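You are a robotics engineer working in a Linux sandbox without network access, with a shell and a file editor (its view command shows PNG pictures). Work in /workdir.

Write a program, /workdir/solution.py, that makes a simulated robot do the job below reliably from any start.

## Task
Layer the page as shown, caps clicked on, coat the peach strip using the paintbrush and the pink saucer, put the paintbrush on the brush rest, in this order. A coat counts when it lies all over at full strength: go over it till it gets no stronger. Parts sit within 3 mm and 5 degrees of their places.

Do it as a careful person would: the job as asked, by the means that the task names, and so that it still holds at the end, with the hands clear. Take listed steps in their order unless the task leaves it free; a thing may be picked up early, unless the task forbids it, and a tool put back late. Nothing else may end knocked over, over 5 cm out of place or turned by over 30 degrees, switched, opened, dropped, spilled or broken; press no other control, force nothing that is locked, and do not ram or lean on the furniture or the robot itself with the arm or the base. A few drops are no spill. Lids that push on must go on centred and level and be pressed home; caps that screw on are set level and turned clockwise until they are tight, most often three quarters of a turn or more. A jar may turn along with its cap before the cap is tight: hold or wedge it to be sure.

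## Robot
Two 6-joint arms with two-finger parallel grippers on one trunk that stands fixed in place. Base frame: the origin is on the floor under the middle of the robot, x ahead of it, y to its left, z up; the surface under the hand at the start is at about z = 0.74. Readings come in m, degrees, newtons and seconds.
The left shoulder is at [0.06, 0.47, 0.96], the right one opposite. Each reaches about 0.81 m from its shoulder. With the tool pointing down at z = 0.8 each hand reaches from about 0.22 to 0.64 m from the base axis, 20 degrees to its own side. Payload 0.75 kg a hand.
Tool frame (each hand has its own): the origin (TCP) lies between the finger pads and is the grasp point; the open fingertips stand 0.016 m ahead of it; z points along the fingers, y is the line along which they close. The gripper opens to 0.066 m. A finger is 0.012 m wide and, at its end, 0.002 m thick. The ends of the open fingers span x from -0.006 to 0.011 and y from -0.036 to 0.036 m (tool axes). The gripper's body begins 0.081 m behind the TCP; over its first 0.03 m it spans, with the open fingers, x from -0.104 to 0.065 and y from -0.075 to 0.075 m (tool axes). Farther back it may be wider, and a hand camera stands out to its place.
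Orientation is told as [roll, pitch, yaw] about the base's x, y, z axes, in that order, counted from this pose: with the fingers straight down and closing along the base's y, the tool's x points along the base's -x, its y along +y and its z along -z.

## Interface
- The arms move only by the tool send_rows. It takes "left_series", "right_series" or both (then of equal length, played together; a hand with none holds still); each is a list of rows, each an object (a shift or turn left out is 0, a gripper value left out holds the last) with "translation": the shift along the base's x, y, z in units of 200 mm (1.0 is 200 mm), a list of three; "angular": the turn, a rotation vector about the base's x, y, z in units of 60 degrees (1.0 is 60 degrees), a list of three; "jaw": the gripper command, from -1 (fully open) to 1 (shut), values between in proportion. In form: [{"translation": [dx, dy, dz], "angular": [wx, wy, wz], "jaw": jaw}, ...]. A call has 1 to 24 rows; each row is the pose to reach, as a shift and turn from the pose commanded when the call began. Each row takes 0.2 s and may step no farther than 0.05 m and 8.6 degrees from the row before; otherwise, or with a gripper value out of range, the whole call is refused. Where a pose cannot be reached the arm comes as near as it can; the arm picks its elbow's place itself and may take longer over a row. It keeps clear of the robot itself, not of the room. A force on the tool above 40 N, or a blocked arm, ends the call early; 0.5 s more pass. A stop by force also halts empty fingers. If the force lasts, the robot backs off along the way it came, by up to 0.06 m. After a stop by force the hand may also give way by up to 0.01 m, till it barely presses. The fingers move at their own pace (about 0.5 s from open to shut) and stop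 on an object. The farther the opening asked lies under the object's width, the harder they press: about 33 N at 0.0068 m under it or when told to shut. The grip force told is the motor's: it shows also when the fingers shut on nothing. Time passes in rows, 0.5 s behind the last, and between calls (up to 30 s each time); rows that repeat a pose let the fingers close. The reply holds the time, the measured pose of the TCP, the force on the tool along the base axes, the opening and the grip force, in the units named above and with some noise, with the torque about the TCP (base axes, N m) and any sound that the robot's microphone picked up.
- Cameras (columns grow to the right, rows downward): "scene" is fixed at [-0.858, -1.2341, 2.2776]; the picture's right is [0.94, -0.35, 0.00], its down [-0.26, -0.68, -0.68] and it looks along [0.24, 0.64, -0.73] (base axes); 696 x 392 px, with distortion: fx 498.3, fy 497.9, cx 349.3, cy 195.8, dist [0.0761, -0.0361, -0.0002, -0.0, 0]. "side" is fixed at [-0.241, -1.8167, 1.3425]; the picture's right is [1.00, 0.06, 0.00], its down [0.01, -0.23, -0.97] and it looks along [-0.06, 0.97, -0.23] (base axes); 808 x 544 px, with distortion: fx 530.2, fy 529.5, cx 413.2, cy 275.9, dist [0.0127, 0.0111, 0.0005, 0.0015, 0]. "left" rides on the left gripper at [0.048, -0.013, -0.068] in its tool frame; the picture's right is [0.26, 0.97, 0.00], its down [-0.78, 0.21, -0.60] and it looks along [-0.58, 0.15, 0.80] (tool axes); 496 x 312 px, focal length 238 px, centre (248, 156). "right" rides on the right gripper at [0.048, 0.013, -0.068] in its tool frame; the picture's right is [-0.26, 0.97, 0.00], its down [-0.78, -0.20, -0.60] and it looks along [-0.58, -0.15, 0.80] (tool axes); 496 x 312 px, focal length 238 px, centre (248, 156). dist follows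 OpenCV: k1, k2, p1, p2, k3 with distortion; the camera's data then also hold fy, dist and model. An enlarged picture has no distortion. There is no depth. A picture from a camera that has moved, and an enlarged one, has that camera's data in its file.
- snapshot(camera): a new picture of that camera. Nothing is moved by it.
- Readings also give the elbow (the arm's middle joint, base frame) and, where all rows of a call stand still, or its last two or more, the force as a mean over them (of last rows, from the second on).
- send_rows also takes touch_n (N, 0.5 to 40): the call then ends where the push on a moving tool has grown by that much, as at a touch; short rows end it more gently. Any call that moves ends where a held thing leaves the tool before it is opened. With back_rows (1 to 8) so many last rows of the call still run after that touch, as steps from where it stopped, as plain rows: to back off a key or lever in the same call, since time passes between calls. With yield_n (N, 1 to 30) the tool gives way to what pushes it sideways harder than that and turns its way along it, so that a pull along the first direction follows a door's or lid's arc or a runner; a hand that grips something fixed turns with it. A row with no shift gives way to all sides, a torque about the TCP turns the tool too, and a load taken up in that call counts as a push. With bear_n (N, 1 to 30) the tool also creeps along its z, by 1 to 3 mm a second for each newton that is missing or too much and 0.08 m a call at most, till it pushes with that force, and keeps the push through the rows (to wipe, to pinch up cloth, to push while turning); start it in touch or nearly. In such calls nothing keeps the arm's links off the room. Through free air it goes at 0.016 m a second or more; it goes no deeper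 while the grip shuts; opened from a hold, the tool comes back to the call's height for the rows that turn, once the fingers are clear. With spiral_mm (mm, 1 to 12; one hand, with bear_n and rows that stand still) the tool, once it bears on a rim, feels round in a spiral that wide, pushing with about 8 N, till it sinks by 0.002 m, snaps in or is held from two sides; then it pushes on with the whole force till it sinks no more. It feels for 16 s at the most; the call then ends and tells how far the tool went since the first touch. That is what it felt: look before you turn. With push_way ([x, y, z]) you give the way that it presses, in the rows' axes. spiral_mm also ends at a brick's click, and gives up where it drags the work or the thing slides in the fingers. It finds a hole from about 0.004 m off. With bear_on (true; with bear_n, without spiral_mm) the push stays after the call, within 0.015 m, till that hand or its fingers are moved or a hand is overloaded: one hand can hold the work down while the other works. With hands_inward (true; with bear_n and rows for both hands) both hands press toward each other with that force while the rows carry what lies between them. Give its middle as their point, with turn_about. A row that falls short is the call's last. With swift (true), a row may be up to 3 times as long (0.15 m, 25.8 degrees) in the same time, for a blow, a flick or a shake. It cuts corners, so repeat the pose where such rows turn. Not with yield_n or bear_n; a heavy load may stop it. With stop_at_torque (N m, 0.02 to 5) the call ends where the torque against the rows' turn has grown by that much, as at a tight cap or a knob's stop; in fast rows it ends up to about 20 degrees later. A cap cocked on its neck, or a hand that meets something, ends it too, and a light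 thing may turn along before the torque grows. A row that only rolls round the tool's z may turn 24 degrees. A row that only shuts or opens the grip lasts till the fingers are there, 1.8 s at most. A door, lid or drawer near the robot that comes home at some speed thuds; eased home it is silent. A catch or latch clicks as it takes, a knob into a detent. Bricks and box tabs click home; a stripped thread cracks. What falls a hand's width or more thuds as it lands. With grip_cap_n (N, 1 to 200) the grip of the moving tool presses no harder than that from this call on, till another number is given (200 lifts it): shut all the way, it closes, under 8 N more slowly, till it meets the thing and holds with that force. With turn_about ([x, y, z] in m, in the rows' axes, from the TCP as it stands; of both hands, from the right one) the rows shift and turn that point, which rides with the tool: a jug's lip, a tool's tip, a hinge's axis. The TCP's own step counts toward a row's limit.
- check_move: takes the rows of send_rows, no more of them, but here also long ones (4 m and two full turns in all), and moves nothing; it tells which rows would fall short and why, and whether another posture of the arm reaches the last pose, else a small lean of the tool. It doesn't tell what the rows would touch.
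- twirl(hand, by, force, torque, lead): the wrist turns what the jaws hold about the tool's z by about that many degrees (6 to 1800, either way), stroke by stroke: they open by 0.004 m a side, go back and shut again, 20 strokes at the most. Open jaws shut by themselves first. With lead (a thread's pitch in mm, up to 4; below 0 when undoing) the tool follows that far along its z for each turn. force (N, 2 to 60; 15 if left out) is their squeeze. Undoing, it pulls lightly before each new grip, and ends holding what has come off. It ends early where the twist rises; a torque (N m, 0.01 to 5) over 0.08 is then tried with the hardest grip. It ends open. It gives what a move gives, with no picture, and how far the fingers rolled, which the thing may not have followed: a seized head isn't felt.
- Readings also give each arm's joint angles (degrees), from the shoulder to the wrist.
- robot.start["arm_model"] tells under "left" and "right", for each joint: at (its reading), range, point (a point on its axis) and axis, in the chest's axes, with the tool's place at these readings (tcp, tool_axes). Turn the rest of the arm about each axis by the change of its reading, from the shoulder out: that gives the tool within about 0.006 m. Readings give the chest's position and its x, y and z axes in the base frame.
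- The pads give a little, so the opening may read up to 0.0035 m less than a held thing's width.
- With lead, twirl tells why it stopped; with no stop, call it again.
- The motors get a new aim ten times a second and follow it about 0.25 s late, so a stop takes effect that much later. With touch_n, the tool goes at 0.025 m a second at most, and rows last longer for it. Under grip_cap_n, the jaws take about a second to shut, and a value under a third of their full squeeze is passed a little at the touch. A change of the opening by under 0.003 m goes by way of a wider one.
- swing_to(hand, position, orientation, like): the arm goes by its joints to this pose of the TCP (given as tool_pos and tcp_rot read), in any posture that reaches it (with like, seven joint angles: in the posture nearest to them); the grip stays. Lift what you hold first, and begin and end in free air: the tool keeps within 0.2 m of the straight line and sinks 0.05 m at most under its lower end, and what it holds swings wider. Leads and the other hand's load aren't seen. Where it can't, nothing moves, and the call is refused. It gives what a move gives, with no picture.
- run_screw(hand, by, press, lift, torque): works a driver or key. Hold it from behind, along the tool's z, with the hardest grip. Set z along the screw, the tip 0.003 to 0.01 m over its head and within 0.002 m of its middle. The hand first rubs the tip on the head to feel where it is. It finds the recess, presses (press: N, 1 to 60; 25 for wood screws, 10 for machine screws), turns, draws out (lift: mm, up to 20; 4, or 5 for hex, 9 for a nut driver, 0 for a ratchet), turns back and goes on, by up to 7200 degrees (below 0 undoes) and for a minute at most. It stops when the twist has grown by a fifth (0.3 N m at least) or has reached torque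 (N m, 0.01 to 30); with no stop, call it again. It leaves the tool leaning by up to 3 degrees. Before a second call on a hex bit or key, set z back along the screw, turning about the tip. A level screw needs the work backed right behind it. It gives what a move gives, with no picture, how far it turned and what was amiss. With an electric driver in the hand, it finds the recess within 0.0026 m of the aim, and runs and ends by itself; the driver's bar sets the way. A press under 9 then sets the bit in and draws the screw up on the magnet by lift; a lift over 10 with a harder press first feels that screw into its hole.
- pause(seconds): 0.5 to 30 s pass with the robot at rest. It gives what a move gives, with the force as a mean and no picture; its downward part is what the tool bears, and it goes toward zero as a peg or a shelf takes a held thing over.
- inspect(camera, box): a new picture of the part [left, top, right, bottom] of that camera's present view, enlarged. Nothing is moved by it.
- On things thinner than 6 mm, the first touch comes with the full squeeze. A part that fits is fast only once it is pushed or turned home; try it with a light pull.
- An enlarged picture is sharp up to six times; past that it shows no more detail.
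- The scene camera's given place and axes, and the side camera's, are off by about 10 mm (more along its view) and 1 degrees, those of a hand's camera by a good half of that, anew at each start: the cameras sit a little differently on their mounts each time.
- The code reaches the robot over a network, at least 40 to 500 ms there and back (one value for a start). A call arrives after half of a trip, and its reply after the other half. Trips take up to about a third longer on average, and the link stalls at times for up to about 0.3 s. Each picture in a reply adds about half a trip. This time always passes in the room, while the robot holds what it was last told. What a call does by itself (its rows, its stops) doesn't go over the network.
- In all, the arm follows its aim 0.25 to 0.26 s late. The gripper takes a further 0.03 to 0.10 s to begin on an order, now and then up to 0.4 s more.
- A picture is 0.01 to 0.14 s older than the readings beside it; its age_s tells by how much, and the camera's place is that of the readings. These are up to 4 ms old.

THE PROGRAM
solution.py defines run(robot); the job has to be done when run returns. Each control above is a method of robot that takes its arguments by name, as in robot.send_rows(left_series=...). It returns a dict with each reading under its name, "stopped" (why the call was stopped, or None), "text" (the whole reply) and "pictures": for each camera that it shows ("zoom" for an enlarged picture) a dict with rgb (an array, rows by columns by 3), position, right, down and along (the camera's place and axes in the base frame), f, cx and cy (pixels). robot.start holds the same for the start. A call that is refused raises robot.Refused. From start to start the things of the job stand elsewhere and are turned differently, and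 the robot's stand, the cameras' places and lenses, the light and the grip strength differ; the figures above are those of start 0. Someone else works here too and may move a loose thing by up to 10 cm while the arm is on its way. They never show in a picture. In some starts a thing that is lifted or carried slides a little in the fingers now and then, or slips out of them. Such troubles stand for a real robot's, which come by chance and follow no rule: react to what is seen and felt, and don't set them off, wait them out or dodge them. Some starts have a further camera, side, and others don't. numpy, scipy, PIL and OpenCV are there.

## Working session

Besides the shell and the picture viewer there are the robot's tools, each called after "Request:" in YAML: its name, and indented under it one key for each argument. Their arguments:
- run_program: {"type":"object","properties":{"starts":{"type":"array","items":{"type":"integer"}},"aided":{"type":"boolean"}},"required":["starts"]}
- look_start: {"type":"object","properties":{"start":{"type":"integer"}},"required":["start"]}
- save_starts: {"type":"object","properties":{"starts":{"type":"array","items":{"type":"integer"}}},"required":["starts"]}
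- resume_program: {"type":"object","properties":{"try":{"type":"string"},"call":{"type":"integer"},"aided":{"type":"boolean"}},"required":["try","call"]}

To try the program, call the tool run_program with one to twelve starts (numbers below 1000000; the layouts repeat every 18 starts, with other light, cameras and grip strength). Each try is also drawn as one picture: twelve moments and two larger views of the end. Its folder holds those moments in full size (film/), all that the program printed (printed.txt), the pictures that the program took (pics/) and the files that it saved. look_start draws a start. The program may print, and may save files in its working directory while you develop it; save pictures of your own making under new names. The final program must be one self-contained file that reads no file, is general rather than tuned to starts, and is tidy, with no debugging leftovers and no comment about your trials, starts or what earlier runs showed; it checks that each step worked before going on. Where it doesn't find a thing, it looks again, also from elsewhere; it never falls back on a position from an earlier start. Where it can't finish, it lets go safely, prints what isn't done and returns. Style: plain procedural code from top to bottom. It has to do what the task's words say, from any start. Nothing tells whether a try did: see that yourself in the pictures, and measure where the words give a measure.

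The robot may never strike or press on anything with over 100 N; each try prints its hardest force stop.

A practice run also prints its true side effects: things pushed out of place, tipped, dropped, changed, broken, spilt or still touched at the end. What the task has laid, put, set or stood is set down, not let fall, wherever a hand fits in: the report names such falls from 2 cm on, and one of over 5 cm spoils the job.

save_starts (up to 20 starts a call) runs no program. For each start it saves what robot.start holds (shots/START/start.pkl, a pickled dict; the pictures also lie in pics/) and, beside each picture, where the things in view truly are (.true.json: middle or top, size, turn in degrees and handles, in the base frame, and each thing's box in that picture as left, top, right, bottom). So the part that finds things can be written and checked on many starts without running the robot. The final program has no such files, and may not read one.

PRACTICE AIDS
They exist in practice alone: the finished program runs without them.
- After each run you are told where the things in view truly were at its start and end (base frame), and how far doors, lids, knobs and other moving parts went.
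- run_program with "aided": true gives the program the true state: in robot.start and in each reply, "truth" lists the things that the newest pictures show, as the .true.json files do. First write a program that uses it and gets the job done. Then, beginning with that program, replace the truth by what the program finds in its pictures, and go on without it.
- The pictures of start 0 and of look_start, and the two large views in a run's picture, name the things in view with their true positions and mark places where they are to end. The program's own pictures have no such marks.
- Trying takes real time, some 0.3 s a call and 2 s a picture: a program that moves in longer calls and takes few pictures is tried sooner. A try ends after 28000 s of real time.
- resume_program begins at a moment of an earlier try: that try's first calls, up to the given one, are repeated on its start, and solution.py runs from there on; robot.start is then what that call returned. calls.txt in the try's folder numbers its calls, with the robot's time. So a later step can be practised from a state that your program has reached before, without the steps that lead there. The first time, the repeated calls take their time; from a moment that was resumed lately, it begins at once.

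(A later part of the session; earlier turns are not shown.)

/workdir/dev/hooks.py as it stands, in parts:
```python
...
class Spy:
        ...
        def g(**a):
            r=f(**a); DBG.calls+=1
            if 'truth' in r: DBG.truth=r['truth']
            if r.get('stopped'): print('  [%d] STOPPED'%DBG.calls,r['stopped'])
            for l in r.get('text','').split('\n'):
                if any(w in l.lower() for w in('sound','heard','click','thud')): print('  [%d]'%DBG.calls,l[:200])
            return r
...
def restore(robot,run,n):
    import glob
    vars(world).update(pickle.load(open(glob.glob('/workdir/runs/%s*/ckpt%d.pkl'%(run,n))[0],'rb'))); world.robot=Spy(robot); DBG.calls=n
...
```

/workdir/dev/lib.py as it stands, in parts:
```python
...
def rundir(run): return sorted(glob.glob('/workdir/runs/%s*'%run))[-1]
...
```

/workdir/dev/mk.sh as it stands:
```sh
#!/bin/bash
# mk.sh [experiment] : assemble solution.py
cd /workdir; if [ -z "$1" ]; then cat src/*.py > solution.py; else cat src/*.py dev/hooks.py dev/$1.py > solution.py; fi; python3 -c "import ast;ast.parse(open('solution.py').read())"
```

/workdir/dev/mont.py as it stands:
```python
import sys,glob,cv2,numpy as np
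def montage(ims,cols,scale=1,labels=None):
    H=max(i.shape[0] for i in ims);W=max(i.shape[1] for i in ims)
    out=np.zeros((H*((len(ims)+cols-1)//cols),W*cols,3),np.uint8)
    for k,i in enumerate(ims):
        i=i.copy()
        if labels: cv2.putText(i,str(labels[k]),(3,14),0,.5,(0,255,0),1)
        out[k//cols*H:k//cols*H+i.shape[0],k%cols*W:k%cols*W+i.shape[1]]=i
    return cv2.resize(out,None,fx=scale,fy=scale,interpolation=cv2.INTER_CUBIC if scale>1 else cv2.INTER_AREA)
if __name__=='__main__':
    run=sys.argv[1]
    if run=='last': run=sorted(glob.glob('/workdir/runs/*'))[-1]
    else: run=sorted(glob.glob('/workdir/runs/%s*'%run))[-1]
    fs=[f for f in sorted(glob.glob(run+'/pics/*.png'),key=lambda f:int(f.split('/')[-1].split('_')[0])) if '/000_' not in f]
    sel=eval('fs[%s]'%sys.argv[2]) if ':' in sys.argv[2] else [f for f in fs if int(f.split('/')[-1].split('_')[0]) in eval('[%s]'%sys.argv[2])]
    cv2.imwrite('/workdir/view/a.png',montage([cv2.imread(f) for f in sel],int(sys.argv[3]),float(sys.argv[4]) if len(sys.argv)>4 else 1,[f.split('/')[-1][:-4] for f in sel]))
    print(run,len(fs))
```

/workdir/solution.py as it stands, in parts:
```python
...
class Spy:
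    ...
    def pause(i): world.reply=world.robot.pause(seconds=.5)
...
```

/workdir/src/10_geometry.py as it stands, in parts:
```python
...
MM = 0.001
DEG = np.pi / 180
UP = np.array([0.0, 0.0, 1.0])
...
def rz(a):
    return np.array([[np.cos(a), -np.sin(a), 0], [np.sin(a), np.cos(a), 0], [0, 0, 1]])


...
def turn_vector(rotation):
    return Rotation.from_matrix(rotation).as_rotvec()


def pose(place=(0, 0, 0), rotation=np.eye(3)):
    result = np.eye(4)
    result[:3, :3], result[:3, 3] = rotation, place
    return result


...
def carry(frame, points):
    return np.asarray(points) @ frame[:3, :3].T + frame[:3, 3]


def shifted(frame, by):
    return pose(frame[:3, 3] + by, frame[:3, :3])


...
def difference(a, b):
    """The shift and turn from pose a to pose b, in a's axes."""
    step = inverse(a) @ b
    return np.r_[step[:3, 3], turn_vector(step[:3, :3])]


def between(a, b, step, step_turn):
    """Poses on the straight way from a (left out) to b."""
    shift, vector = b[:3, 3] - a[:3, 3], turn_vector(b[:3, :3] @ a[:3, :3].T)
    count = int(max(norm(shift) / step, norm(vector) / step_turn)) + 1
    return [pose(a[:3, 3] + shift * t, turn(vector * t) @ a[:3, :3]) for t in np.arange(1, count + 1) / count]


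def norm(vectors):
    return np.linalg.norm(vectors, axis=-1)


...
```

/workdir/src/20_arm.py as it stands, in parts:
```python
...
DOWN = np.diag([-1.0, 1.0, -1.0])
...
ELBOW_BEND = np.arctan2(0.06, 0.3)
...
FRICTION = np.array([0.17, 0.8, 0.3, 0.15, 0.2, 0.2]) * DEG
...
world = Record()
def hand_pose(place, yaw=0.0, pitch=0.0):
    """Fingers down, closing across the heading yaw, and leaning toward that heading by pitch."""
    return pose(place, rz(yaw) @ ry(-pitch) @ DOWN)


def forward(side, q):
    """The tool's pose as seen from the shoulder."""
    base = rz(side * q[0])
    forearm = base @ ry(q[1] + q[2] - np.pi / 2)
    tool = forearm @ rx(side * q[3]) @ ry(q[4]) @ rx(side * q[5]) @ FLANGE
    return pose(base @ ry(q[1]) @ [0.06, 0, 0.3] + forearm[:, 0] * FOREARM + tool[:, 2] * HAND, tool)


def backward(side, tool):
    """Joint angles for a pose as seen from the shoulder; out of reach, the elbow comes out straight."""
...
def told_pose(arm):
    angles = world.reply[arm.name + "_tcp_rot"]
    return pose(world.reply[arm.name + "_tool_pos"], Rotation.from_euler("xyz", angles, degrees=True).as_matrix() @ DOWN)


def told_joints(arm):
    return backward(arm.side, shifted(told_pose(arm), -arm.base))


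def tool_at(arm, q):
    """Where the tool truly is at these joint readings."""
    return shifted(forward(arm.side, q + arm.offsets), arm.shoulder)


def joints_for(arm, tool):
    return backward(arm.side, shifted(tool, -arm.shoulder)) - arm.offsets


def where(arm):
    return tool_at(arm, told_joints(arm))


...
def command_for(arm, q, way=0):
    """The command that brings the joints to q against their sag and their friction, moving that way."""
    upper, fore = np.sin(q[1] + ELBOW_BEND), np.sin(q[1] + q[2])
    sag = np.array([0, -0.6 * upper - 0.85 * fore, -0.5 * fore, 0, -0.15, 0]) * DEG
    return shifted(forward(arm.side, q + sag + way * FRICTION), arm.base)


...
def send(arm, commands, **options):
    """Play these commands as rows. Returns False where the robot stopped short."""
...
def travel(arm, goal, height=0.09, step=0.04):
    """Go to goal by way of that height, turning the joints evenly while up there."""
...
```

Request:
resume_program:
  try: "012_start0"
  call: 42
  aided: true

```text
start 0: the program ran to its end; ended at 236 s after 109 calls; force stops 0; side effects: none; picture: runs/015_start0/film.png
truly, at the start (base frame, m): blue strip middle [0.44, 0.275, 0.763], turned -90.0 degrees; blue strip middle [0.44, -0.1, 0.763], turned -90.0 degrees; black strip middle [0.44, 0.355, 0.763], turned -90.0 degrees; black strip middle [0.44, 0.425, 0.763], turned -90.0 degrees; peach strip middle [0.44, 0.188, 0.763], turned -90.0 degrees; post cap middle [0.461, -0.264, 0.755], turned 53.0 degrees; post cap middle [0.576, -0.062, 0.755], turned -141.0 degrees; post cap middle [0.283, 0.088, 0.747], turned 86.0 degrees; post cap middle [0.49, -0.226, 0.755], turned -106.0 degrees; post cap middle [0.407, -0.405, 0.746],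 turned 103.0 degrees; paintbrush middle [0.514, -0.193, 0.769], turned 171.0 degrees; pink saucer middle [0.496, -0.38, 0.753], turned 12.0 degrees; brush rest top [0.415, -0.185, 0.765], turned 90.0 degrees; paintbrush bristles middle [0.41, -0.177, 0.773], turned to 0.1 degrees (shut -45.0, open 45.0); journal with brass posts middle [0.44, 0.05, 0.765], turned -90.0 degrees; brown work board middle [0.44, 0.05, 0.755], turned -90.0 degrees
truly, at the end (base frame, m): blue strip middle [0.44, 0.275, 0.763], turned -90.0 degrees; blue strip middle [0.44, -0.1, 0.763], turned -90.0 degrees; black strip middle [0.44, 0.355, 0.763], turned -90.0 degrees; black strip middle [0.44, 0.425, 0.763], turned -90.0 degrees; peach strip middle [0.44, 0.188, 0.763], turned -90.0 degrees; post cap middle [0.461, -0.264, 0.755], turned 53.0 degrees; post cap middle [0.576, -0.062, 0.755], turned -141.0 degrees; post cap middle [0.283, 0.088, 0.747], turned 86.0 degrees; post cap middle [0.49, -0.226, 0.755], turned -106.0 degrees; post cap middle [0.407, -0.405, 0.746], turned 103.0 degrees; paintbrush middle [0.514, -0.193, 0.769], turned 171.0 degrees; pink saucer middle [0.496, -0.38, 0.753], turned 12.0 degrees; brush rest top [0.415, -0.185, 0.765], turned 90.0 degrees; journal with brass posts middle [0.44, 0.05, 0.765], turned -90.0 degrees; brown work board middle [0.44, 0.05, 0.755], turned -90.0 degrees; paintbrush bristles middle [0.41, -0.177, 0.773], turned to 0.1 degrees (shut -45.0, open 45.0)
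truly, parts that move: paintbrush bristles turns from -45 (shut) to 45 (open) degrees: 0.1 at the start, 0.1 to 0.1 on the way, 0.1 at the end
clock: 68.5
left_tool_pos: [0.39, 0.0156, 0.8119]
left_tcp_rot: [-1.5, -6.8, 3.0]
left_ft_force: [-0.4, 1.8, -1.0]
left_wrist_torque: [-0.08, -0.04, 0.0]
left_gripper_width: 0.066
left_finger_force: 0.1
left_joint angles: [55.8, 48.3, 0.0, 62.2, -5.6, 64.8, 60.8]
left_elbow: [0.2079, 0.2519, 1.1149]
right_tool_pos: [0.307, -0.4501, 0.9804]
right_tcp_rot: [-1.0, -2.7, 3.7]
right_ft_force: [-0.3, 0.8, 0.4]
right_wrist_torque: [0.02, 0.04, 0.01]
right_gripper_width: 0.066
right_finger_force: 0.0
right_joint angles: [5.5, -20.6, 0.0, 126.4, -1.2, 71.6, 2.1]
right_elbow: [0.0102, -0.475, 1.262]
left joints allow a turn about the tool's z of: [230.0, -110.0]
chest position: [-0.0, 0.0002, 0.9599]
chest axes: [[1.0, 0.0, 0.0], [0.0, 1.0, 0.0], [0.0, 0.0, 1.0]]
pause step rms [0.2  0.18 0.27 0.04 0.04 0.04] sd [0.2  0.19 0.31 0.04 0.   0.05] mean [-0.4  -0.05 -1.74  0.18 -0.1  -0.24]
still1 step rms [0.06 0.07 0.08 0.04 0.   0.  ] sd [0.08 0.08 0.1  0.05 0.   0.  ] mean [-0.71 -0.57 -2.55  0.25 -0.1  -0.29]
still6 step rms [0.05 0.06 0.08 0.   0.   0.  ] sd [0.06 0.07 0.1  0.   0.   0.  ] mean [-0.92 -0.83 -2.88  0.31 -0.1  -0.29]
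tiny1 step rms [0.16 0.23 0.24 0.04 0.03 0.  ] sd [0.21 0.32 0.32 0.05 0.05 0.  ] mean [-1.31 -1.33 -3.42  0.35 -0.17 -0.29]
tiny4 step rms [0.07 0.11 0.1  0.03 0.04 0.  ] sd [0.17 0.21 0.25 0.04 0.05 0.  ] mean [-1.39 -1.46 -3.72  0.33 -0.17 -0.29]
half1 step rms [0.05 0.05 0.08 0.05 0.   0.  ] sd [0.05 0.05 0.12 0.05 0.   0.  ] mean [-1.65 -1.8  -3.85  0.35 -0.2  -0.28]
back2 step rms [0.04 0.13 0.05 0.04 0.04 0.  ] sd [0.03 0.13 0.07 0.03 0.04 0.  ] mean [-1.6  -1.75 -3.72  0.3  -0.18 -0.29]
swing step rms [0.04 0.03 0.06 0.   0.   0.  ] sd [0.06 0.   0.11 0.   0.   0.  ] mean [-1.65 -1.86 -3.53  0.31 -0.2  -0.28]
down4 step rms [0.94 1.15 2.12 0.21 0.14 0.08] sd [0.57 0.64 0.86 0.1  0.08 0.05] mean [-2.86 -2.91 -8.72  0.71 -0.4  -0.12]
down16 step rms [0.4  0.62 0.83 0.12 0.08 0.06] sd [0.43 0.51 0.72 0.1  0.06 0.04] mean [-2.71 -3.21 -9.57  0.82 -0.43 -0.18]
swingdown step rms [0.28 0.57 0.82 0.08 0.   0.13] sd [0.18 0.34 0.33 0.05 0.   0.  ] mean [ -2.85  -3.67 -10.09   0.91  -0.38   0.22]
```

```bash
cd /workdir/dev && cat > x3.py <<'E'
def run(robot):
    restore(robot,'012',42); L,R=world.left,world.right; arm=L; rng=np.random.default_rng(0); out={}
    def sw(q,way):
        command = command_for(arm, q, way)
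        angles = Rotation.from_matrix(command[:3, :3] @ DOWN).as_euler("xyz", degrees=True)
        world.reply = world.robot.swing_to(hand=arm.name, position=command[:3, 3].tolist(), orientation=angles.tolist(), like=np.insert(q / DEG, 2, 0).tolist())
        arm.command=command
    T=hand_pose([-.05,-.04,.07],0,10*DEG); travel(arm,T); qd=joints_for(arm,T)
    for mode in ('swing','row1','ramp'):
        out[mode]=[]; t=world.reply['clock']
        for i in range(30):
            q=told_joints(arm); act=rng.random(6)<.6; want=np.where(act,qd+rng.normal(0,.25*DEG,6),q); way=np.sign(want-q)
            if mode=='swing': sw(want,way)
            elif mode=='row1': send(arm,[command_for(arm,want,way)])
            else: send(arm,between(arm.command,command_for(arm,want,way),.002,1))
            out[mode].append((q,want,way,told_joints(arm)))
        e=np.array([difference(forward(-1,w),forward(-1,q1)) for q,w,way,q1 in out[mode]])*np.r_[[1e3]*3,[1/DEG]*3]
        print(mode,e.mean(0).round(2),e.std(0).round(2),np.std([(q1-w)/DEG for q,w,way,q1 in out[mode]],0).round(2),(world.reply['clock']-t)/30)
    pickle.dump(out,open('log.pkl','wb'))
E
./mk.sh x3
```

```text
(no output)
```

Request:
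resume_program:
  try: "012_start0"
  call: 42

```text
start 0: the program ran to its end; ended at 189 s after 91 calls; force stops 0; side effects: none; picture: runs/016_start0/film.png
truly, at the start (base frame, m): blue strip middle [0.44, 0.275, 0.763], turned -90.0 degrees; blue strip middle [0.44, -0.1, 0.763], turned -90.0 degrees; black strip middle [0.44, 0.355, 0.763], turned -90.0 degrees; black strip middle [0.44, 0.425, 0.763], turned -90.0 degrees; peach strip middle [0.44, 0.188, 0.763], turned -90.0 degrees; post cap middle [0.461, -0.264, 0.755], turned 53.0 degrees; post cap middle [0.576, -0.062, 0.755], turned -141.0 degrees; post cap middle [0.283, 0.088, 0.747], turned 86.0 degrees; post cap middle [0.49, -0.226, 0.755], turned -106.0 degrees; post cap middle [0.407, -0.405, 0.746], turned 103.0 degrees; paintbrush middle [0.514, -0.193, 0.769], turned 171.0 degrees; pink saucer middle [0.496, -0.38, 0.753], turned 12.0 degrees; brush rest top [0.415, -0.185, 0.765], turned 90.0 degrees; paintbrush bristles middle [0.41, -0.177, 0.773], turned to 0.1 degrees (shut -45.0, open 45.0); journal with brass posts middle [0.44, 0.05, 0.765], turned -90.0 degrees; brown work board middle [0.44, 0.05, 0.755], turned -90.0 degrees
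truly, at the end (base frame, m): blue strip middle [0.44, 0.275, 0.763], turned -90.0 degrees; blue strip middle [0.44, -0.1, 0.763], turned -90.0 degrees; black strip middle [0.44, 0.355, 0.763], turned -90.0 degrees; black strip middle [0.44, 0.425, 0.763], turned -90.0 degrees; peach strip middle [0.44, 0.188, 0.763], turned -90.0 degrees; post cap middle [0.461, -0.264, 0.755], turned 53.0 degrees; post cap middle [0.576, -0.062, 0.755], turned -141.0 degrees; post cap middle [0.283, 0.088, 0.747], turned 86.0 degrees; post cap middle [0.49, -0.226, 0.755], turned -106.0 degrees; post cap middle [0.407, -0.405, 0.746], turned 103.0 degrees; paintbrush middle [0.514, -0.193, 0.769], turned 171.0 degrees; pink saucer middle [0.496, -0.38, 0.753], turned 12.0 degrees; brush rest top [0.415, -0.185, 0.765], turned 90.0 degrees; journal with brass posts middle [0.44, 0.05, 0.765], turned -90.0 degrees; brown work board middle [0.44, 0.05, 0.755], turned -90.0 degrees; paintbrush bristles middle [0.41, -0.177, 0.773], turned to 0.1 degrees (shut -45.0, open 45.0)
truly, parts that move: paintbrush bristles turns from -45 (shut) to 45 (open) degrees: 0.1 at the start, 0.1 to 0.1 on the way, 0.1 at the end
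swing [-0.16 -0.42 -0.02  0.11 -0.05  0.  ] [0.7  0.64 1.22 0.19 0.12 0.14] [0.06 0.13 0.14 0.13 0.15 0.18] 0.9666666666666667
row1 [-0.14 -0.56 -0.64  0.16 -0.05 -0.04] [1.01 0.91 1.19 0.21 0.12 0.13] [0.08 0.18 0.3  0.1  0.23 0.16] 0.9699999999999999
ramp [-0.1  -0.34 -0.06  0.1  -0.02  0.01] [0.7  0.83 0.95 0.19 0.14 0.11] [0.07 0.15 0.27 0.12 0.22 0.15] 2.0833333333333335
```

```bash
cd /workdir/dev && cat > t6.py <<'E'
from lib import *
out=pickle.load(open(rundir('014')+'/log.pkl','rb'))
def sag(q):
    u,f=np.sin(q[1]+ELBOW_BEND),np.sin(q[1]+q[2]); return np.array([0,-.6*u-.85*f,-.5*f,0,-.15,0])*DEG
R=[]
for q0,cs,q1,j1,t in out:
    if len(cs)==1: continue
    want=cs[-1]-sag(q0); way=((cs[0]-cs[-1])/FRICTION).round(); A,B=forward(-1,want),forward(-1,q1); az=np.arctan2(A[1,3],A[0,3])
    R.append(np.r_[way,rz(az).T@(B-A)[:3,3]*1e3,rz(az).T@turn_vector(B[:3,:3]@A[:3,:3].T)/DEG])
R=np.array(R)
for name,m in (('all',R[:,0]<9),('j1=0',R[:,1]==0),('j1+',R[:,1]>0),('j1-',R[:,1]<0),('j1=j2=0',(R[:,1]==0)&(R[:,2]==0)),('j0=0',R[:,0]==0),('j0=0,j1=0',(R[:,0]==0)&(R[:,1]==0))):
    print(name,m.sum(),R[m,6:].mean(0).round(2),R[m,6:].std(0).round(2))
E
python3 t6.py
```

```text
all 90 [ 0.2  -0.22 -0.15 -0.03 -0.07  0.  ] [1.04 0.88 1.41 0.09 0.21 0.13]
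j1=0 38 [ 0.26 -0.1   0.05 -0.03 -0.08  0.  ] [0.93 0.67 1.09 0.1  0.2  0.14]
j1+ 24 [-0.   -0.46  0.37 -0.02 -0.07 -0.02] [1.07 1.05 1.43 0.09 0.18 0.14]
j1- 28 [ 0.28 -0.19 -0.88 -0.04 -0.06  0.02] [1.13 0.93 1.48 0.09 0.23 0.11]
j1=j2=0 11 [ 0.66  0.15  0.24 -0.02 -0.17  0.07] [0.86 0.67 0.71 0.07 0.22 0.11]
j0=0 28 [ 0.03 -0.02 -0.34 -0.02 -0.04  0.  ] [1.   0.33 1.44 0.08 0.2  0.09]
j0=0,j1=0 10 [ 0.18 -0.16  0.29 -0.04 -0.03  0.02] [0.63 0.26 0.78 0.08 0.14 0.09]
```

```bash
cd /workdir/dev && cat > x3.py <<'E'
def run(robot):
    restore(robot,'012',42); L,R=world.left,world.right; arm=L; rng=np.random.default_rng(0); out={}
    def sw(q,way):
        command = command_for(arm, q, way); like=backward(arm.side,shifted(command,-arm.base))/DEG-[0.0094,-0.1099,0.1374,-0.0378,-0.0507,0.0721]
        angles = Rotation.from_matrix(command[:3, :3] @ DOWN).as_euler("xyz", degrees=True)
        world.reply = world.robot.swing_to(hand=arm.name, position=command[:3, 3].tolist(), orientation=angles.tolist(), like=np.insert(like, 2, 0).tolist())
        arm.command=command
    T=hand_pose([-.05,-.04,.07],0,10*DEG); travel(arm,T); qd=joints_for(arm,T)
    out['swing']=[]
    for i in range(30):
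        q=told_joints(arm); act=rng.random(6)<.6; want=np.where(act,qd+rng.normal(0,.25*DEG,6),q); way=np.sign(want-q)
        sw(want,way); out['swing'].append((q,want,way,told_joints(arm)))
    print(np.std([(q1-w)/DEG for q,w,way,q1 in out['swing']],0).round(2))
    for j in (0,5,2):
        for mode in ('swing','rows'):
            seq=[]
            for i in range(12):
                q=qd.copy(); q[j]+=(.6 if i%2 else -.6)*DEG
                sw(q,0) if mode=='swing' else send(arm,[command_for(arm,q)]*2)
                seq.append((told_joints(arm)-qd)/DEG)
            seq=np.array(seq)[2:]; print(j,mode,seq[:,j].round(2),np.diff(seq,axis=0).std(0).round(2))
    pickle.dump(out,open('log.pkl','wb'))
E
./mk.sh x3
```

```text
(no output)
```

Request:
resume_program:
  try: "012_start0"
  call: 42

```text
start 0: the program ran to its end; ended at 174 s after 103 calls; force stops 0; side effects: none; picture: runs/017_start0/film.png
truly, at the start (base frame, m): blue strip middle [0.44, 0.275, 0.763], turned -90.0 degrees; blue strip middle [0.44, -0.1, 0.763], turned -90.0 degrees; black strip middle [0.44, 0.355, 0.763], turned -90.0 degrees; black strip middle [0.44, 0.425, 0.763], turned -90.0 degrees; peach strip middle [0.44, 0.188, 0.763], turned -90.0 degrees; post cap middle [0.461, -0.264, 0.755], turned 53.0 degrees; post cap middle [0.576, -0.062, 0.755], turned -141.0 degrees; post cap middle [0.283, 0.088, 0.747], turned 86.0 degrees; post cap middle [0.49, -0.226, 0.755], turned -106.0 degrees; post cap middle [0.407, -0.405, 0.746], turned 103.0 degrees; paintbrush middle [0.514, -0.193, 0.769], turned 171.0 degrees; pink saucer middle [0.496, -0.38, 0.753], turned 12.0 degrees; brush rest top [0.415, -0.185, 0.765], turned 90.0 degrees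; paintbrush bristles middle [0.41, -0.177, 0.773], turned to 0.1 degrees (shut -45.0, open 45.0); journal with brass posts middle [0.44, 0.05, 0.765], turned -90.0 degrees; brown work board middle [0.44, 0.05, 0.755], turned -90.0 degrees
truly, at the end (base frame, m): blue strip middle [0.44, 0.275, 0.763], turned -90.0 degrees; blue strip middle [0.44, -0.1, 0.763], turned -90.0 degrees; black strip middle [0.44, 0.355, 0.763], turned -90.0 degrees; black strip middle [0.44, 0.425, 0.763], turned -90.0 degrees; peach strip middle [0.44, 0.188, 0.763], turned -90.0 degrees; post cap middle [0.461, -0.264, 0.755], turned 53.0 degrees; post cap middle [0.576, -0.062, 0.755], turned -141.0 degrees; post cap middle [0.283, 0.088, 0.747], turned 86.0 degrees; post cap middle [0.49, -0.226, 0.755], turned -106.0 degrees; post cap middle [0.407, -0.405, 0.746], turned 103.0 degrees; paintbrush middle [0.514, -0.193, 0.769], turned 171.0 degrees; pink saucer middle [0.496, -0.38, 0.753], turned 12.0 degrees; brush rest top [0.415, -0.185, 0.765], turned 90.0 degrees; journal with brass posts middle [0.44, 0.05, 0.765], turned -90.0 degrees; brown work board middle [0.44, 0.05, 0.755], turned -90.0 degrees; paintbrush bristles middle [0.41, -0.177, 0.773], turned to 0.1 degrees (shut -45.0, open 45.0)
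truly, parts that move: paintbrush bristles turns from -45 (shut) to 45 (open) degrees: 0.1 at the start, 0.1 to 0.1 on the way, 0.1 at the end
[0.06 0.12 0.16 0.13 0.18 0.15]
0 swing [-0.73  0.61 -0.6   0.67 -0.59  0.52 -0.6   0.6  -0.54  0.57] [1.19 0.06 0.17 0.12 0.28 0.16]
0 rows [-0.6   0.55 -0.57  0.67 -0.61  0.54 -0.64  0.62 -0.52  0.7 ] [1.18 0.07 0.19 0.04 0.12 0.09]
5 swing [-0.17  0.64 -0.35  0.56 -0.27  0.22 -0.3   0.31 -0.02  0.37] [0.01 0.02 0.12 0.09 0.26 0.69]
5 rows [-0.55  0.47 -0.43  0.44 -0.38  0.32 -0.37  0.33 -0.26  0.44] [0.02 0.04 0.19 0.13 0.21 0.78]
2 swing [-0.26  0.39 -0.17  0.29 -0.29  0.41 -0.    0.37 -0.77  0.55] [0.02 0.07 0.75 0.07 0.32 0.04]
2 rows [-0.31  0.53 -0.53 -0.19 -0.61  0.12 -0.44  0.02 -0.22 -0.21] [0.01 0.05 0.6  0.07 0.19 0.04]
```

```bash
cd /workdir/dev && cat > x3.py <<'E'
def run(robot):
    restore(robot,'012',42); L,R=world.left,world.right; arm=L; rng=np.random.default_rng(0)
    T=hand_pose([-.05,-.04,.07],0,10*DEG); travel(arm,T); world.reply=world.robot.pause(seconds=25); C=arm.command.copy()
    def test(name,f,n=6):
        Q=[told_joints(arm)]
        for i in range(n): f(i); Q.append(told_joints(arm))
        print(name,np.sqrt((np.diff(Q,axis=0)**2).mean(0)/DEG**2).round(2))
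    for a in (.2,.5,1,2,4): test('roll %g'%a,lambda i:send(arm,[C@pose(rotation=rz(a*DEG*(i%2)))]))
    world.reply=world.robot.pause(seconds=15)
    for a in (.5,1,4): test('rollback %g'%a,lambda i:send(arm,[C@pose(rotation=rz(a*DEG)),C]))
    world.reply=world.robot.pause(seconds=15)
    for a in (4,): test('rollslow %g'%a,lambda i:send(arm,[C@pose(rotation=rz(a*DEG*(t if i%2==0 else 1-t))) for t in np.linspace(0,1,21)[1:]]))
    world.reply=world.robot.pause(seconds=15)
    az=np.arctan2(*(C[:3,3]-arm.base)[1::-1])
    for a in (.05,.1,.2,.4,.8): test('j0 %g'%a,lambda i:send(arm,[pose(arm.base)@pose(rotation=rz(a*DEG*(1-i%2)))@pose(-arm.base)@C]))
E
./mk.sh x3
```

```text
(no output)
```

Request:
resume_program:
  try: "012_start0"
  call: 42

```text
start 0: the program ran to its end; ended at 248 s after 89 calls; force stops 0; side effects: none; picture: runs/018_start0/film.png
truly, at the start (base frame, m): blue strip middle [0.44, 0.275, 0.763], turned -90.0 degrees; blue strip middle [0.44, -0.1, 0.763], turned -90.0 degrees; black strip middle [0.44, 0.355, 0.763], turned -90.0 degrees; black strip middle [0.44, 0.425, 0.763], turned -90.0 degrees; peach strip middle [0.44, 0.188, 0.763], turned -90.0 degrees; post cap middle [0.461, -0.264, 0.755], turned 53.0 degrees; post cap middle [0.576, -0.062, 0.755], turned -141.0 degrees; post cap middle [0.283, 0.088, 0.747], turned 86.0 degrees; post cap middle [0.49, -0.226, 0.755], turned -106.0 degrees; post cap middle [0.407, -0.405, 0.746], turned 103.0 degrees; paintbrush middle [0.514, -0.193, 0.769], turned 171.0 degrees; pink saucer middle [0.496, -0.38, 0.753], turned 12.0 degrees; brush rest top [0.415, -0.185, 0.765], turned 90.0 degrees; paintbrush bristles middle [0.41, -0.177, 0.773], turned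 to 0.1 degrees (shut -45.0, open 45.0); journal with brass posts middle [0.44, 0.05, 0.765], turned -90.0 degrees; brown work board middle [0.44, 0.05, 0.755], turned -90.0 degrees
truly, at the end (base frame, m): blue strip middle [0.44, 0.275, 0.763], turned -90.0 degrees; blue strip middle [0.44, -0.1, 0.763], turned -90.0 degrees; black strip middle [0.44, 0.355, 0.763], turned -90.0 degrees; black strip middle [0.44, 0.425, 0.763], turned -90.0 degrees; peach strip middle [0.44, 0.188, 0.763], turned -90.0 degrees; post cap middle [0.461, -0.264, 0.755], turned 53.0 degrees; post cap middle [0.576, -0.062, 0.755], turned -141.0 degrees; post cap middle [0.283, 0.088, 0.747], turned 86.0 degrees; post cap middle [0.49, -0.226, 0.755], turned -106.0 degrees; post cap middle [0.407, -0.405, 0.746], turned 103.0 degrees; paintbrush middle [0.514, -0.193, 0.769], turned 171.0 degrees; pink saucer middle [0.496, -0.38, 0.753], turned 12.0 degrees; brush rest top [0.415, -0.185, 0.765], turned 90.0 degrees; journal with brass posts middle [0.44, 0.05, 0.765], turned -90.0 degrees; brown work board middle [0.44, 0.05, 0.755], turned -90.0 degrees; paintbrush bristles middle [0.41, -0.177, 0.773], turned to 0.1 degrees (shut -45.0, open 45.0)
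truly, parts that move: paintbrush bristles turns from -45 (shut) to 45 (open) degrees: 0.1 at the start, 0.1 to 0.1 on the way, 0.1 at the end
roll 0.2 [0.02 0.03 0.05 0.06 0.13 0.19]
roll 0.5 [0.01 0.01 0.03 0.   0.02 0.01]
roll 1 [0.02 0.04 0.17 0.04 0.32 0.41]
roll 2 [0.02 0.03 0.16 0.1  0.27 1.23]
roll 4 [0.02 0.02 0.19 0.12 0.15 3.2 ]
rollback 0.5 [0.01 0.02 0.04 0.   0.06 1.54]
rollback 1 [0.02 0.05 0.17 0.03 0.41 0.15]
rollback 4 [0.02 0.04 0.12 0.12 0.15 0.28]
rollslow 4 [0.01 0.06 0.17 0.2  0.21 3.39]
j0 0.05 [0.01 0.02 0.05 0.   0.03 0.04]
j0 0.1 [0.02 0.02 0.04 0.05 0.05 0.04]
j0 0.2 [0.04 0.01 0.01 0.   0.   0.02]
j0 0.4 [0.07 0.02 0.17 0.04 0.31 0.07]
j0 0.8 [0.57 0.05 0.16 0.04 0.38 0.07]
```

```bash
cd /workdir/dev && cat > x3.py <<'E'
def servo(arm,goal,points,gain=1.,cross=.6,tries=7,j1=False):
    errs=[]; way=np.zeros(6); band=np.array([.12,.8,.3,.15,.2,.2])*DEG; todo=np.zeros(6)
    def miss(q):
        T=tool_at(arm,q); return np.r_[((carry(goal,points)-carry(T,points))*[1,1,.5]).ravel(),difference(T,goal)[3:]*.03]
    for _ in range(tries):
        q=told_joints(arm); e=miss(q); d=carry(goal,points)-carry(tool_at(arm,q),points); errs.append((norm(d[:,:2]).max()*1e3,abs(d[:,2]).max()*1e3))
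        J=np.array([e-miss(q+s) for s in np.eye(6)*1e-4]).T/1e-4; J[:,1]=0
        dq=np.linalg.solve(J.T@J+np.eye(6)*.03**2,J.T@e)
        new=np.sign(dq)*(abs(dq)*norm(J.T)>.15*MM); todo=np.where(new==0,0,np.where(new==way,todo,abs(new-way)*band*cross)); way=np.where(new==0,way,new)
        dc=gain*dq*(new!=0)+todo*way
        c=backward(arm.side,shifted(arm.command,-arm.base)); g=difference(forward(arm.side,c),forward(arm.side,c+dc))
        k=min(1,LT/max(norm(g[:3]),1e-9),LR/max(norm(g[3:]),1e-9)); todo*=1-k
        send(arm,[shifted(forward(arm.side,c+k*dc),arm.base)])
    return errs
LT,LR=.0019,.48*DEG
def run(robot):
    restore(robot,'012',42); L,R=world.left,world.right; arm=L; rng=np.random.default_rng(0)
    T=hand_pose([-.05,-.04,.07],0,10*DEG); travel(arm,T); world.reply=world.robot.pause(seconds=25); C=arm.command.copy()
    def test(name,f,n=4):
        Q=[told_joints(arm)]
        for i in range(n): f(i); Q.append(told_joints(arm))
        print(name,np.sqrt((np.diff(Q,axis=0)**2).mean(0)/DEG**2).round(2))
    test('cum',lambda i:send(arm,[arm.command@pose(rotation=rz(.4*DEG))]),8); C=arm.command.copy()
    for a in (.55,.65,.8,.95): test('roll %g'%a,lambda i:send(arm,[C@pose(rotation=rz(a*DEG*(1-i%2)))]))
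    for a in (2.2,2.7,2.95,3.3): test('z %g'%a,lambda i:send(arm,[shifted(C,UP*MM*a*(1-i%2))]))
    for pts in ([[0,0,.01]],[[.036,0,.015],[-.136,0,.015]]):
        E=[]
        for i in range(8):
            T=hand_pose([rng.uniform(-.086,.05),rng.uniform(-.04,.04),.08],rng.uniform(-30,0)*DEG,rng.uniform(10,25)*DEG); travel(arm,T,.1)
            E.append(servo(arm,T,np.array(pts)))
        E=np.array(E); print(E[...,0].round(1)); print(E[...,1].max(0).round(1))
E
./mk.sh x3
```

```text
(no output)
```

Request:
resume_program:
  try: "012_start0"
  call: 42

```text
start 0: the program ran to its end; ended at 276 s after 170 calls; force stops 0; side effects: none; picture: runs/019_start0/film.png
truly, at the start (base frame, m): blue strip middle [0.44, 0.275, 0.763], turned -90.0 degrees; blue strip middle [0.44, -0.1, 0.763], turned -90.0 degrees; black strip middle [0.44, 0.355, 0.763], turned -90.0 degrees; black strip middle [0.44, 0.425, 0.763], turned -90.0 degrees; peach strip middle [0.44, 0.188, 0.763], turned -90.0 degrees; post cap middle [0.461, -0.264, 0.755], turned 53.0 degrees; post cap middle [0.576, -0.062, 0.755], turned -141.0 degrees; post cap middle [0.283, 0.088, 0.747], turned 86.0 degrees; post cap middle [0.49, -0.226, 0.755], turned -106.0 degrees; post cap middle [0.407, -0.405, 0.746], turned 103.0 degrees; paintbrush middle [0.514, -0.193, 0.769], turned 171.0 degrees; pink saucer middle [0.496, -0.38, 0.753], turned 12.0 degrees; brush rest top [0.415, -0.185, 0.765], turned 90.0 degrees; paintbrush bristles middle [0.41, -0.177, 0.773], turned to 0.1 degrees (shut -45.0, open 45.0); journal with brass posts middle [0.44, 0.05, 0.765], turned -90.0 degrees; brown work board middle [0.44, 0.05, 0.755], turned -90.0 degrees
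truly, at the end (base frame, m): blue strip middle [0.44, 0.275, 0.763], turned -90.0 degrees; blue strip middle [0.44, -0.1, 0.763], turned -90.0 degrees; black strip middle [0.44, 0.355, 0.763], turned -90.0 degrees; black strip middle [0.44, 0.425, 0.763], turned -90.0 degrees; peach strip middle [0.44, 0.188, 0.763], turned -90.0 degrees; post cap middle [0.461, -0.264, 0.755], turned 53.0 degrees; post cap middle [0.576, -0.062, 0.755], turned -141.0 degrees; post cap middle [0.283, 0.088, 0.747], turned 86.0 degrees; post cap middle [0.49, -0.226, 0.755], turned -106.0 degrees; post cap middle [0.407, -0.405, 0.746], turned 103.0 degrees; paintbrush middle [0.514, -0.193, 0.769], turned 171.0 degrees; pink saucer middle [0.496, -0.38, 0.753], turned 12.0 degrees; brush rest top [0.415, -0.185, 0.765], turned 90.0 degrees; journal with brass posts middle [0.44, 0.05, 0.765], turned -90.0 degrees; brown work board middle [0.44, 0.05, 0.755], turned -90.0 degrees; paintbrush bristles middle [0.41, -0.177, 0.773], turned to 0.1 degrees (shut -45.0, open 45.0)
truly, parts that move: paintbrush bristles turns from -45 (shut) to 45 (open) degrees: 0.1 at the start, 0.1 to 0.1 on the way, 0.1 at the end
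cum [0.02 0.03 0.3  0.05 0.45 0.49]
roll 0.55 [0.02 0.03 0.1  0.21 0.24 0.45]
roll 0.65 [0.02 0.04 0.24 0.07 0.42 0.23]
roll 0.8 [0.04 0.07 0.23 0.15 0.35 0.2 ]
roll 0.95 [0.01 0.06 0.14 0.04 0.33 0.55]
z 2.2 [0.   0.03 0.09 0.   0.06 0.01]
z 2.7 [0.02 0.03 0.06 0.04 0.09 0.03]
z 2.95 [0.01 0.02 0.04 0.   0.03 0.01]
z 3.3 [0.02 0.02 0.05 0.07 0.06 0.05]
[[2.5 2.  1.  1.3 1.1 0.4 0.7]
 [0.6 0.8 0.8 1.1 0.8 1.3 1.3]
 [1.9 2.3 1.9 0.7 0.8 0.9 0.8]
 [2.8 1.4 0.4 0.6 0.7 2.  0.6]
 [4.5 2.5 1.9 0.8 0.9 1.  1.7]
 [2.5 0.7 0.4 0.4 0.6 0.6 0.3]
 [1.2 1.  0.7 0.7 1.6 1.6 0.4]
 [0.8 0.9 1.6 1.8 1.4 1.6 1.8]]
[4.  3.8 3.8 1.7 2.1 2.1 1.7]
[[2.  0.5 2.3 1.8 2.7 1.9 2.4]
 [2.3 0.7 0.8 1.8 0.5 1.  1.6]
 [2.4 1.5 2.4 1.9 0.3 1.4 1.2]
 [1.2 1.9 2.3 1.7 1.4 0.5 0.9]
 [1.6 2.1 1.5 0.5 0.7 1.  0.9]
 [2.7 0.8 0.6 0.7 1.8 2.1 1.4]
 [1.2 2.  0.7 0.7 0.9 1.2 0.8]
 [2.3 0.3 0.7 1.  1.1 0.6 1.3]]
[5.6 6.3 6.5 4.6 3.8 3.6 1.9]
```

```bash
cd /workdir/dev && cat > x3.py <<'E'
def run(robot):
    restore(robot,'012',42); L,R=world.left,world.right; arm=L; rng=np.random.default_rng(0)
    T=hand_pose([-.05,-.04,.07],0,10*DEG); travel(arm,T); world.reply=world.robot.pause(seconds=25); C=arm.command.copy()
    d=(C[:3,3]-arm.base)*[1,1,0]; d/=norm(d); t=np.cross(UP,d)
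    for name,v,n in (('tang',t*.0007,22),('back',-t*.0007,14),('rad',-d*.0007,16)):
        q0=told_joints(arm); p0=told_pose(arm)[:3,3]; print(name)
        for i in range(n):
            send(arm,[shifted(arm.command,v)]); e=told_pose(arm)[:3,3]-p0; print((np.array([e@d,e@t,e[2]])*1e3).round(1),((told_joints(arm)-q0)/DEG).round(2))
E
./mk.sh x3
```

```text
(no output)
```

Request:
resume_program:
  try: "012_start0"
  call: 42

```text
start 0: the program ran to its end; ended at 144 s after 54 calls; force stops 0; side effects: none; picture: runs/020_start0/film.png
truly, at the start (base frame, m): blue strip middle [0.44, 0.275, 0.763], turned -90.0 degrees; blue strip middle [0.44, -0.1, 0.763], turned -90.0 degrees; black strip middle [0.44, 0.355, 0.763], turned -90.0 degrees; black strip middle [0.44, 0.425, 0.763], turned -90.0 degrees; peach strip middle [0.44, 0.188, 0.763], turned -90.0 degrees; post cap middle [0.461, -0.264, 0.755], turned 53.0 degrees; post cap middle [0.576, -0.062, 0.755], turned -141.0 degrees; post cap middle [0.283, 0.088, 0.747], turned 86.0 degrees; post cap middle [0.49, -0.226, 0.755], turned -106.0 degrees; post cap middle [0.407, -0.405, 0.746], turned 103.0 degrees; paintbrush middle [0.514, -0.193, 0.769], turned 171.0 degrees; pink saucer middle [0.496, -0.38, 0.753], turned 12.0 degrees; brush rest top [0.415, -0.185, 0.765], turned 90.0 degrees; paintbrush bristles middle [0.41, -0.177, 0.773], turned to 0.1 degrees (shut -45.0, open 45.0); journal with brass posts middle [0.44, 0.05, 0.765], turned -90.0 degrees; brown work board middle [0.44, 0.05, 0.755], turned -90.0 degrees
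truly, at the end (base frame, m): blue strip middle [0.44, 0.275, 0.763], turned -90.0 degrees; blue strip middle [0.44, -0.1, 0.763], turned -90.0 degrees; black strip middle [0.44, 0.355, 0.763], turned -90.0 degrees; black strip middle [0.44, 0.425, 0.763], turned -90.0 degrees; peach strip middle [0.44, 0.188, 0.763], turned -90.0 degrees; post cap middle [0.461, -0.264, 0.755], turned 53.0 degrees; post cap middle [0.576, -0.062, 0.755], turned -141.0 degrees; post cap middle [0.283, 0.088, 0.747], turned 86.0 degrees; post cap middle [0.49, -0.226, 0.755], turned -106.0 degrees; post cap middle [0.407, -0.405, 0.746], turned 103.0 degrees; paintbrush middle [0.514, -0.193, 0.769], turned 171.0 degrees; pink saucer middle [0.496, -0.38, 0.753], turned 12.0 degrees; brush rest top [0.415, -0.185, 0.765], turned 90.0 degrees; journal with brass posts middle [0.44, 0.05, 0.765], turned -90.0 degrees; brown work board middle [0.44, 0.05, 0.755], turned -90.0 degrees; paintbrush bristles middle [0.41, -0.177, 0.773], turned to 0.1 degrees (shut -45.0, open 45.0)
truly, parts that move: paintbrush bristles turns from -45 (shut) to 45 (open) degrees: 0.1 at the start, 0.1 to 0.1 on the way, 0.1 at the end
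-0.27  0.02 -0.21  0.06 -0.07 -0.41]
[1.1 3.4 1.3] [-0.37 -0.05 -0.15  0.07 -0.07 -0.52]
[1.2 4.8 1.2] [-0.52 -0.02 -0.19  0.08 -0.07 -0.67]
[1.4 4.8 1.3] [-0.52  0.   -0.26  0.08 -0.03 -0.67]
[1.4 4.8 1.3] [-0.49 -0.04 -0.17 -0.02 -0.12 -0.6 ]
[1.4 5.2 1.4] [-0.53 -0.04 -0.18 -0.01 -0.11 -0.64]
[1.4 6.3 1.1] [-0.66  0.07 -0.35  0.04  0.08 -0.8 ]
[1.4 6.4 1.2] [-0.69  0.01 -0.25  0.1  -0.05 -0.85]
[1.7 7.3 1.5] [-0.75  0.01 -0.3   0.01 -0.06 -0.88]
[1.4 8.4 1.4] [-0.85  0.01 -0.28 -0.03  0.   -0.95]
[1.9 8.9 1.8] [-0.92  0.02 -0.38  0.03 -0.   -1.06]
[ 2.2 10.3  1.9] [-1.07  0.07 -0.5   0.05  0.05 -1.22]
[ 2.2 10.7  1.9] [-1.1   0.07 -0.51  0.05  0.05 -1.26]
[ 2.  12.3  1.7] [-1.27  0.05 -0.42  0.06 -0.01 -1.32]
[ 1.9 12.8  1.6] [-1.33  0.03 -0.37  0.07 -0.07 -1.49]
[ 1.9 12.8  1.6] [-1.33  0.03 -0.37  0.07 -0.07 -1.49]
back
[-0.   0.5  0.2] [-0.05 -0.02 -0.    0.01  0.02 -0.06]
[0.1 0.5 0.3] [-0.05  0.   -0.07  0.01  0.06 -0.06]
[0.1 0.5 0.3] [-0.05  0.   -0.07  0.01  0.06 -0.06]
[0.2 0.5 0.4] [-0.05  0.01 -0.11  0.01  0.09 -0.06]
[0.2 0.5 0.4] [-0.05  0.01 -0.11  0.01  0.09 -0.06]
[ 0.3 -0.2  0.5] [ 0.02  0.03 -0.17  0.    0.13  0.01]
[ 0.3 -0.2  0.6] [ 0.02  0.02 -0.17  0.    0.15  0.01]
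[ 0.4 -0.9  0.6] [ 0.1   0.05 -0.22 -0.    0.18  0.08]
[ 0.4 -2.   0.4] [ 0.21  0.06 -0.2  -0.02  0.16  0.2 ]
[ 0.2 -3.1  0.5] [ 0.31 -0.05 -0.01  0.02  0.01  0.4 ]
[ 0.2 -3.3  0.5] [ 0.33 -0.04 -0.02  0.02  0.01  0.41]
[ 0.5 -4.4  0.5] [ 0.45  0.01 -0.13  0.02  0.06  0.43]
[ 0.4 -4.5  0.4] [ 0.43  0.05 -0.19  0.1   0.15  0.47]
[ 0.7 -5.7  0.5] [ 0.55  0.1  -0.31  0.11  0.22  0.48]
rad
[-0.2 -0.6 -0.2] [ 0.07 -0.02  0.08 -0.02 -0.04  0.18]
[-0.3 -0.6 -0.4] [ 0.07 -0.03  0.15 -0.02 -0.1   0.19]
[-2.6 -1.2 -3.7] [ 0.13  0.    0.72 -0.03 -0.34  0.31]
[-3.3 -1.2 -4.2] [ 0.15 -0.05  0.93 -0.09 -0.41  0.37]
[-4.5 -1.3 -5.4] [ 0.15 -0.12  1.3  -0.06 -0.58  0.28]
[-5.9 -1.4 -7.2] [ 0.17 -0.1   1.61 -0.09 -0.68  0.35]
[-5.9 -1.4 -7.2] [ 0.17 -0.1   1.61 -0.09 -0.68  0.35]
[-7.9 -1.  -9.7] [ 0.12 -0.06  2.03 -0.07 -0.79  0.23]
[-7.9 -1.  -9.5] [ 0.1  -0.14  2.15 -0.02 -0.92  0.19]
[ -9.5  -1.2 -10.8] [ 0.15 -0.33  2.78 -0.1  -1.27  0.32]
[-10.2  -1.1 -11.8] [ 0.14 -0.38  3.09 -0.11 -1.53  0.33]
[-10.2  -1.1 -11.8] [ 0.14 -0.38  3.09 -0.11 -1.53  0.33]
[-10.9  -1.2 -10.7] [ 0.16 -0.63  3.35 -0.11 -1.53  0.35]
[-11.6  -1.1 -10.6] [ 0.14 -0.8   3.66 -0.11 -1.67  0.34]
[-11.6  -1.1 -10.5] [ 0.14 -0.81  3.65 -0.11 -1.66  0.34]
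[-12.8  -1.2 -11.2] [ 0.16 -0.98  4.14 -0.13 -1.97  0.4 ]
```

```bash
cd /workdir; head -24 runs/020*/printed.txt
```

```text
tang
[ 0.1 -0.1  0. ] [ 0.01  0.02 -0.04  0.    0.02  0.  ]
[ 0.6 -0.1  0.4] [ 0.02 -0.01 -0.06 -0.04 -0.07  0.02]
[0.7 0.1 0.8] [-0.01 -0.02 -0.11 -0.03 -0.01 -0.11]
[0.9 0.2 0.9] [-0.04 -0.05 -0.07  0.03 -0.11 -0.16]
[1.  1.4 1.4] [-0.16 -0.08 -0.12  0.05 -0.05 -0.3 ]
[1.1 1.9 1.4] [-0.21 -0.05 -0.18  0.05 -0.03 -0.36]
[1.3 2.4 0.9] [-0.27  0.02 -0.21  0.06 -0.07 -0.41]
[1.1 3.4 1.3] [-0.37 -0.05 -0.15  0.07 -0.07 -0.52]
[1.2 4.8 1.2] [-0.52 -0.02 -0.19  0.08 -0.07 -0.67]
[1.4 4.8 1.3] [-0.52  0.   -0.26  0.08 -0.03 -0.67]
[1.4 4.8 1.3] [-0.49 -0.04 -0.17 -0.02 -0.12 -0.6 ]
[1.4 5.2 1.4] [-0.53 -0.04 -0.18 -0.01 -0.11 -0.64]
[1.4 6.3 1.1] [-0.66  0.07 -0.35  0.04  0.08 -0.8 ]
[1.4 6.4 1.2] [-0.69  0.01 -0.25  0.1  -0.05 -0.85]
[1.7 7.3 1.5] [-0.75  0.01 -0.3   0.01 -0.06 -0.88]
[1.4 8.4 1.4] [-0.85  0.01 -0.28 -0.03  0.   -0.95]
[1.9 8.9 1.8] [-0.92  0.02 -0.38  0.03 -0.   -1.06]
[ 2.2 10.3  1.9] [-1.07  0.07 -0.5   0.05  0.05 -1.22]
[ 2.2 10.7  1.9] [-1.1   0.07 -0.51  0.05  0.05 -1.26]
[ 2.  12.3  1.7] [-1.27  0.05 -0.42  0.06 -0.01 -1.32]
[ 1.9 12.8  1.6] [-1.33  0.03 -0.37  0.07 -0.07 -1.49]
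[ 1.9 12.8  1.6] [-1.33  0.03 -0.37  0.07 -0.07 -1.49]
back
```

```bash
cd /workdir/dev && cat > x3.py <<'E'
def servo(arm,goal,points,gain=1.,cross=.6,tries=6,lim=.6):
    errs=[]; way=np.zeros(6); band=np.array([.12,.8,.3,.15,.2,.2])*DEG; c0=backward(arm.side,shifted(arm.command,-arm.base)); c=c0.copy()
    def miss(q):
        T=tool_at(arm,q); return np.r_[((carry(goal,points)-carry(T,points))*[1,1,.5]).ravel(),difference(T,goal)[3:]*.03]
    for _ in range(tries):
        q=told_joints(arm); e=miss(q); d=carry(goal,points)-carry(tool_at(arm,q),points); errs.append((norm(d[:,:2]).max()*1e3,abs(d[:,2]).max()*1e3))
        J=np.array([e-miss(q+s) for s in np.eye(6)*1e-4]).T/1e-4; J[:,1]=0
        dq=np.linalg.solve(J.T@J+np.eye(6)*.03**2,J.T@e)
        new=np.sign(dq)*(abs(dq)*norm(J.T)>.15*MM)
        c+=gain*dq*(new!=0)+(new-way)*band*cross*(new!=0); way=np.where(new==0,way,new)
        c[1]=c0[1]-np.clip((c-c0)[2]+(c-c0)[4],-lim*DEG,lim*DEG)
        send(arm,[shifted(forward(arm.side,c),arm.base)])
    return errs
def run(robot):
    restore(robot,'012',42); L,R=world.left,world.right; arm=L
    for cross,gain in ((.6,1),(.3,.8)):
      rng=np.random.default_rng(0)
      for pts in ([[0,0,.01]],[[.036,0,.015],[-.136,0,.015]]):
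        E=[]
        for i in range(7):
            T=hand_pose([rng.uniform(-.086,.05),rng.uniform(-.04,.04),.08],rng.uniform(-30,0)*DEG,rng.uniform(10,25)*DEG); travel(arm,T,.1)
            E.append(servo(arm,T,np.array(pts),gain,cross))
        E=np.array(E); print(cross,gain); print(np.c_[E[...,0],-E[...,1]].round(1))
E
./mk.sh x3
```

```text
(no output)
```

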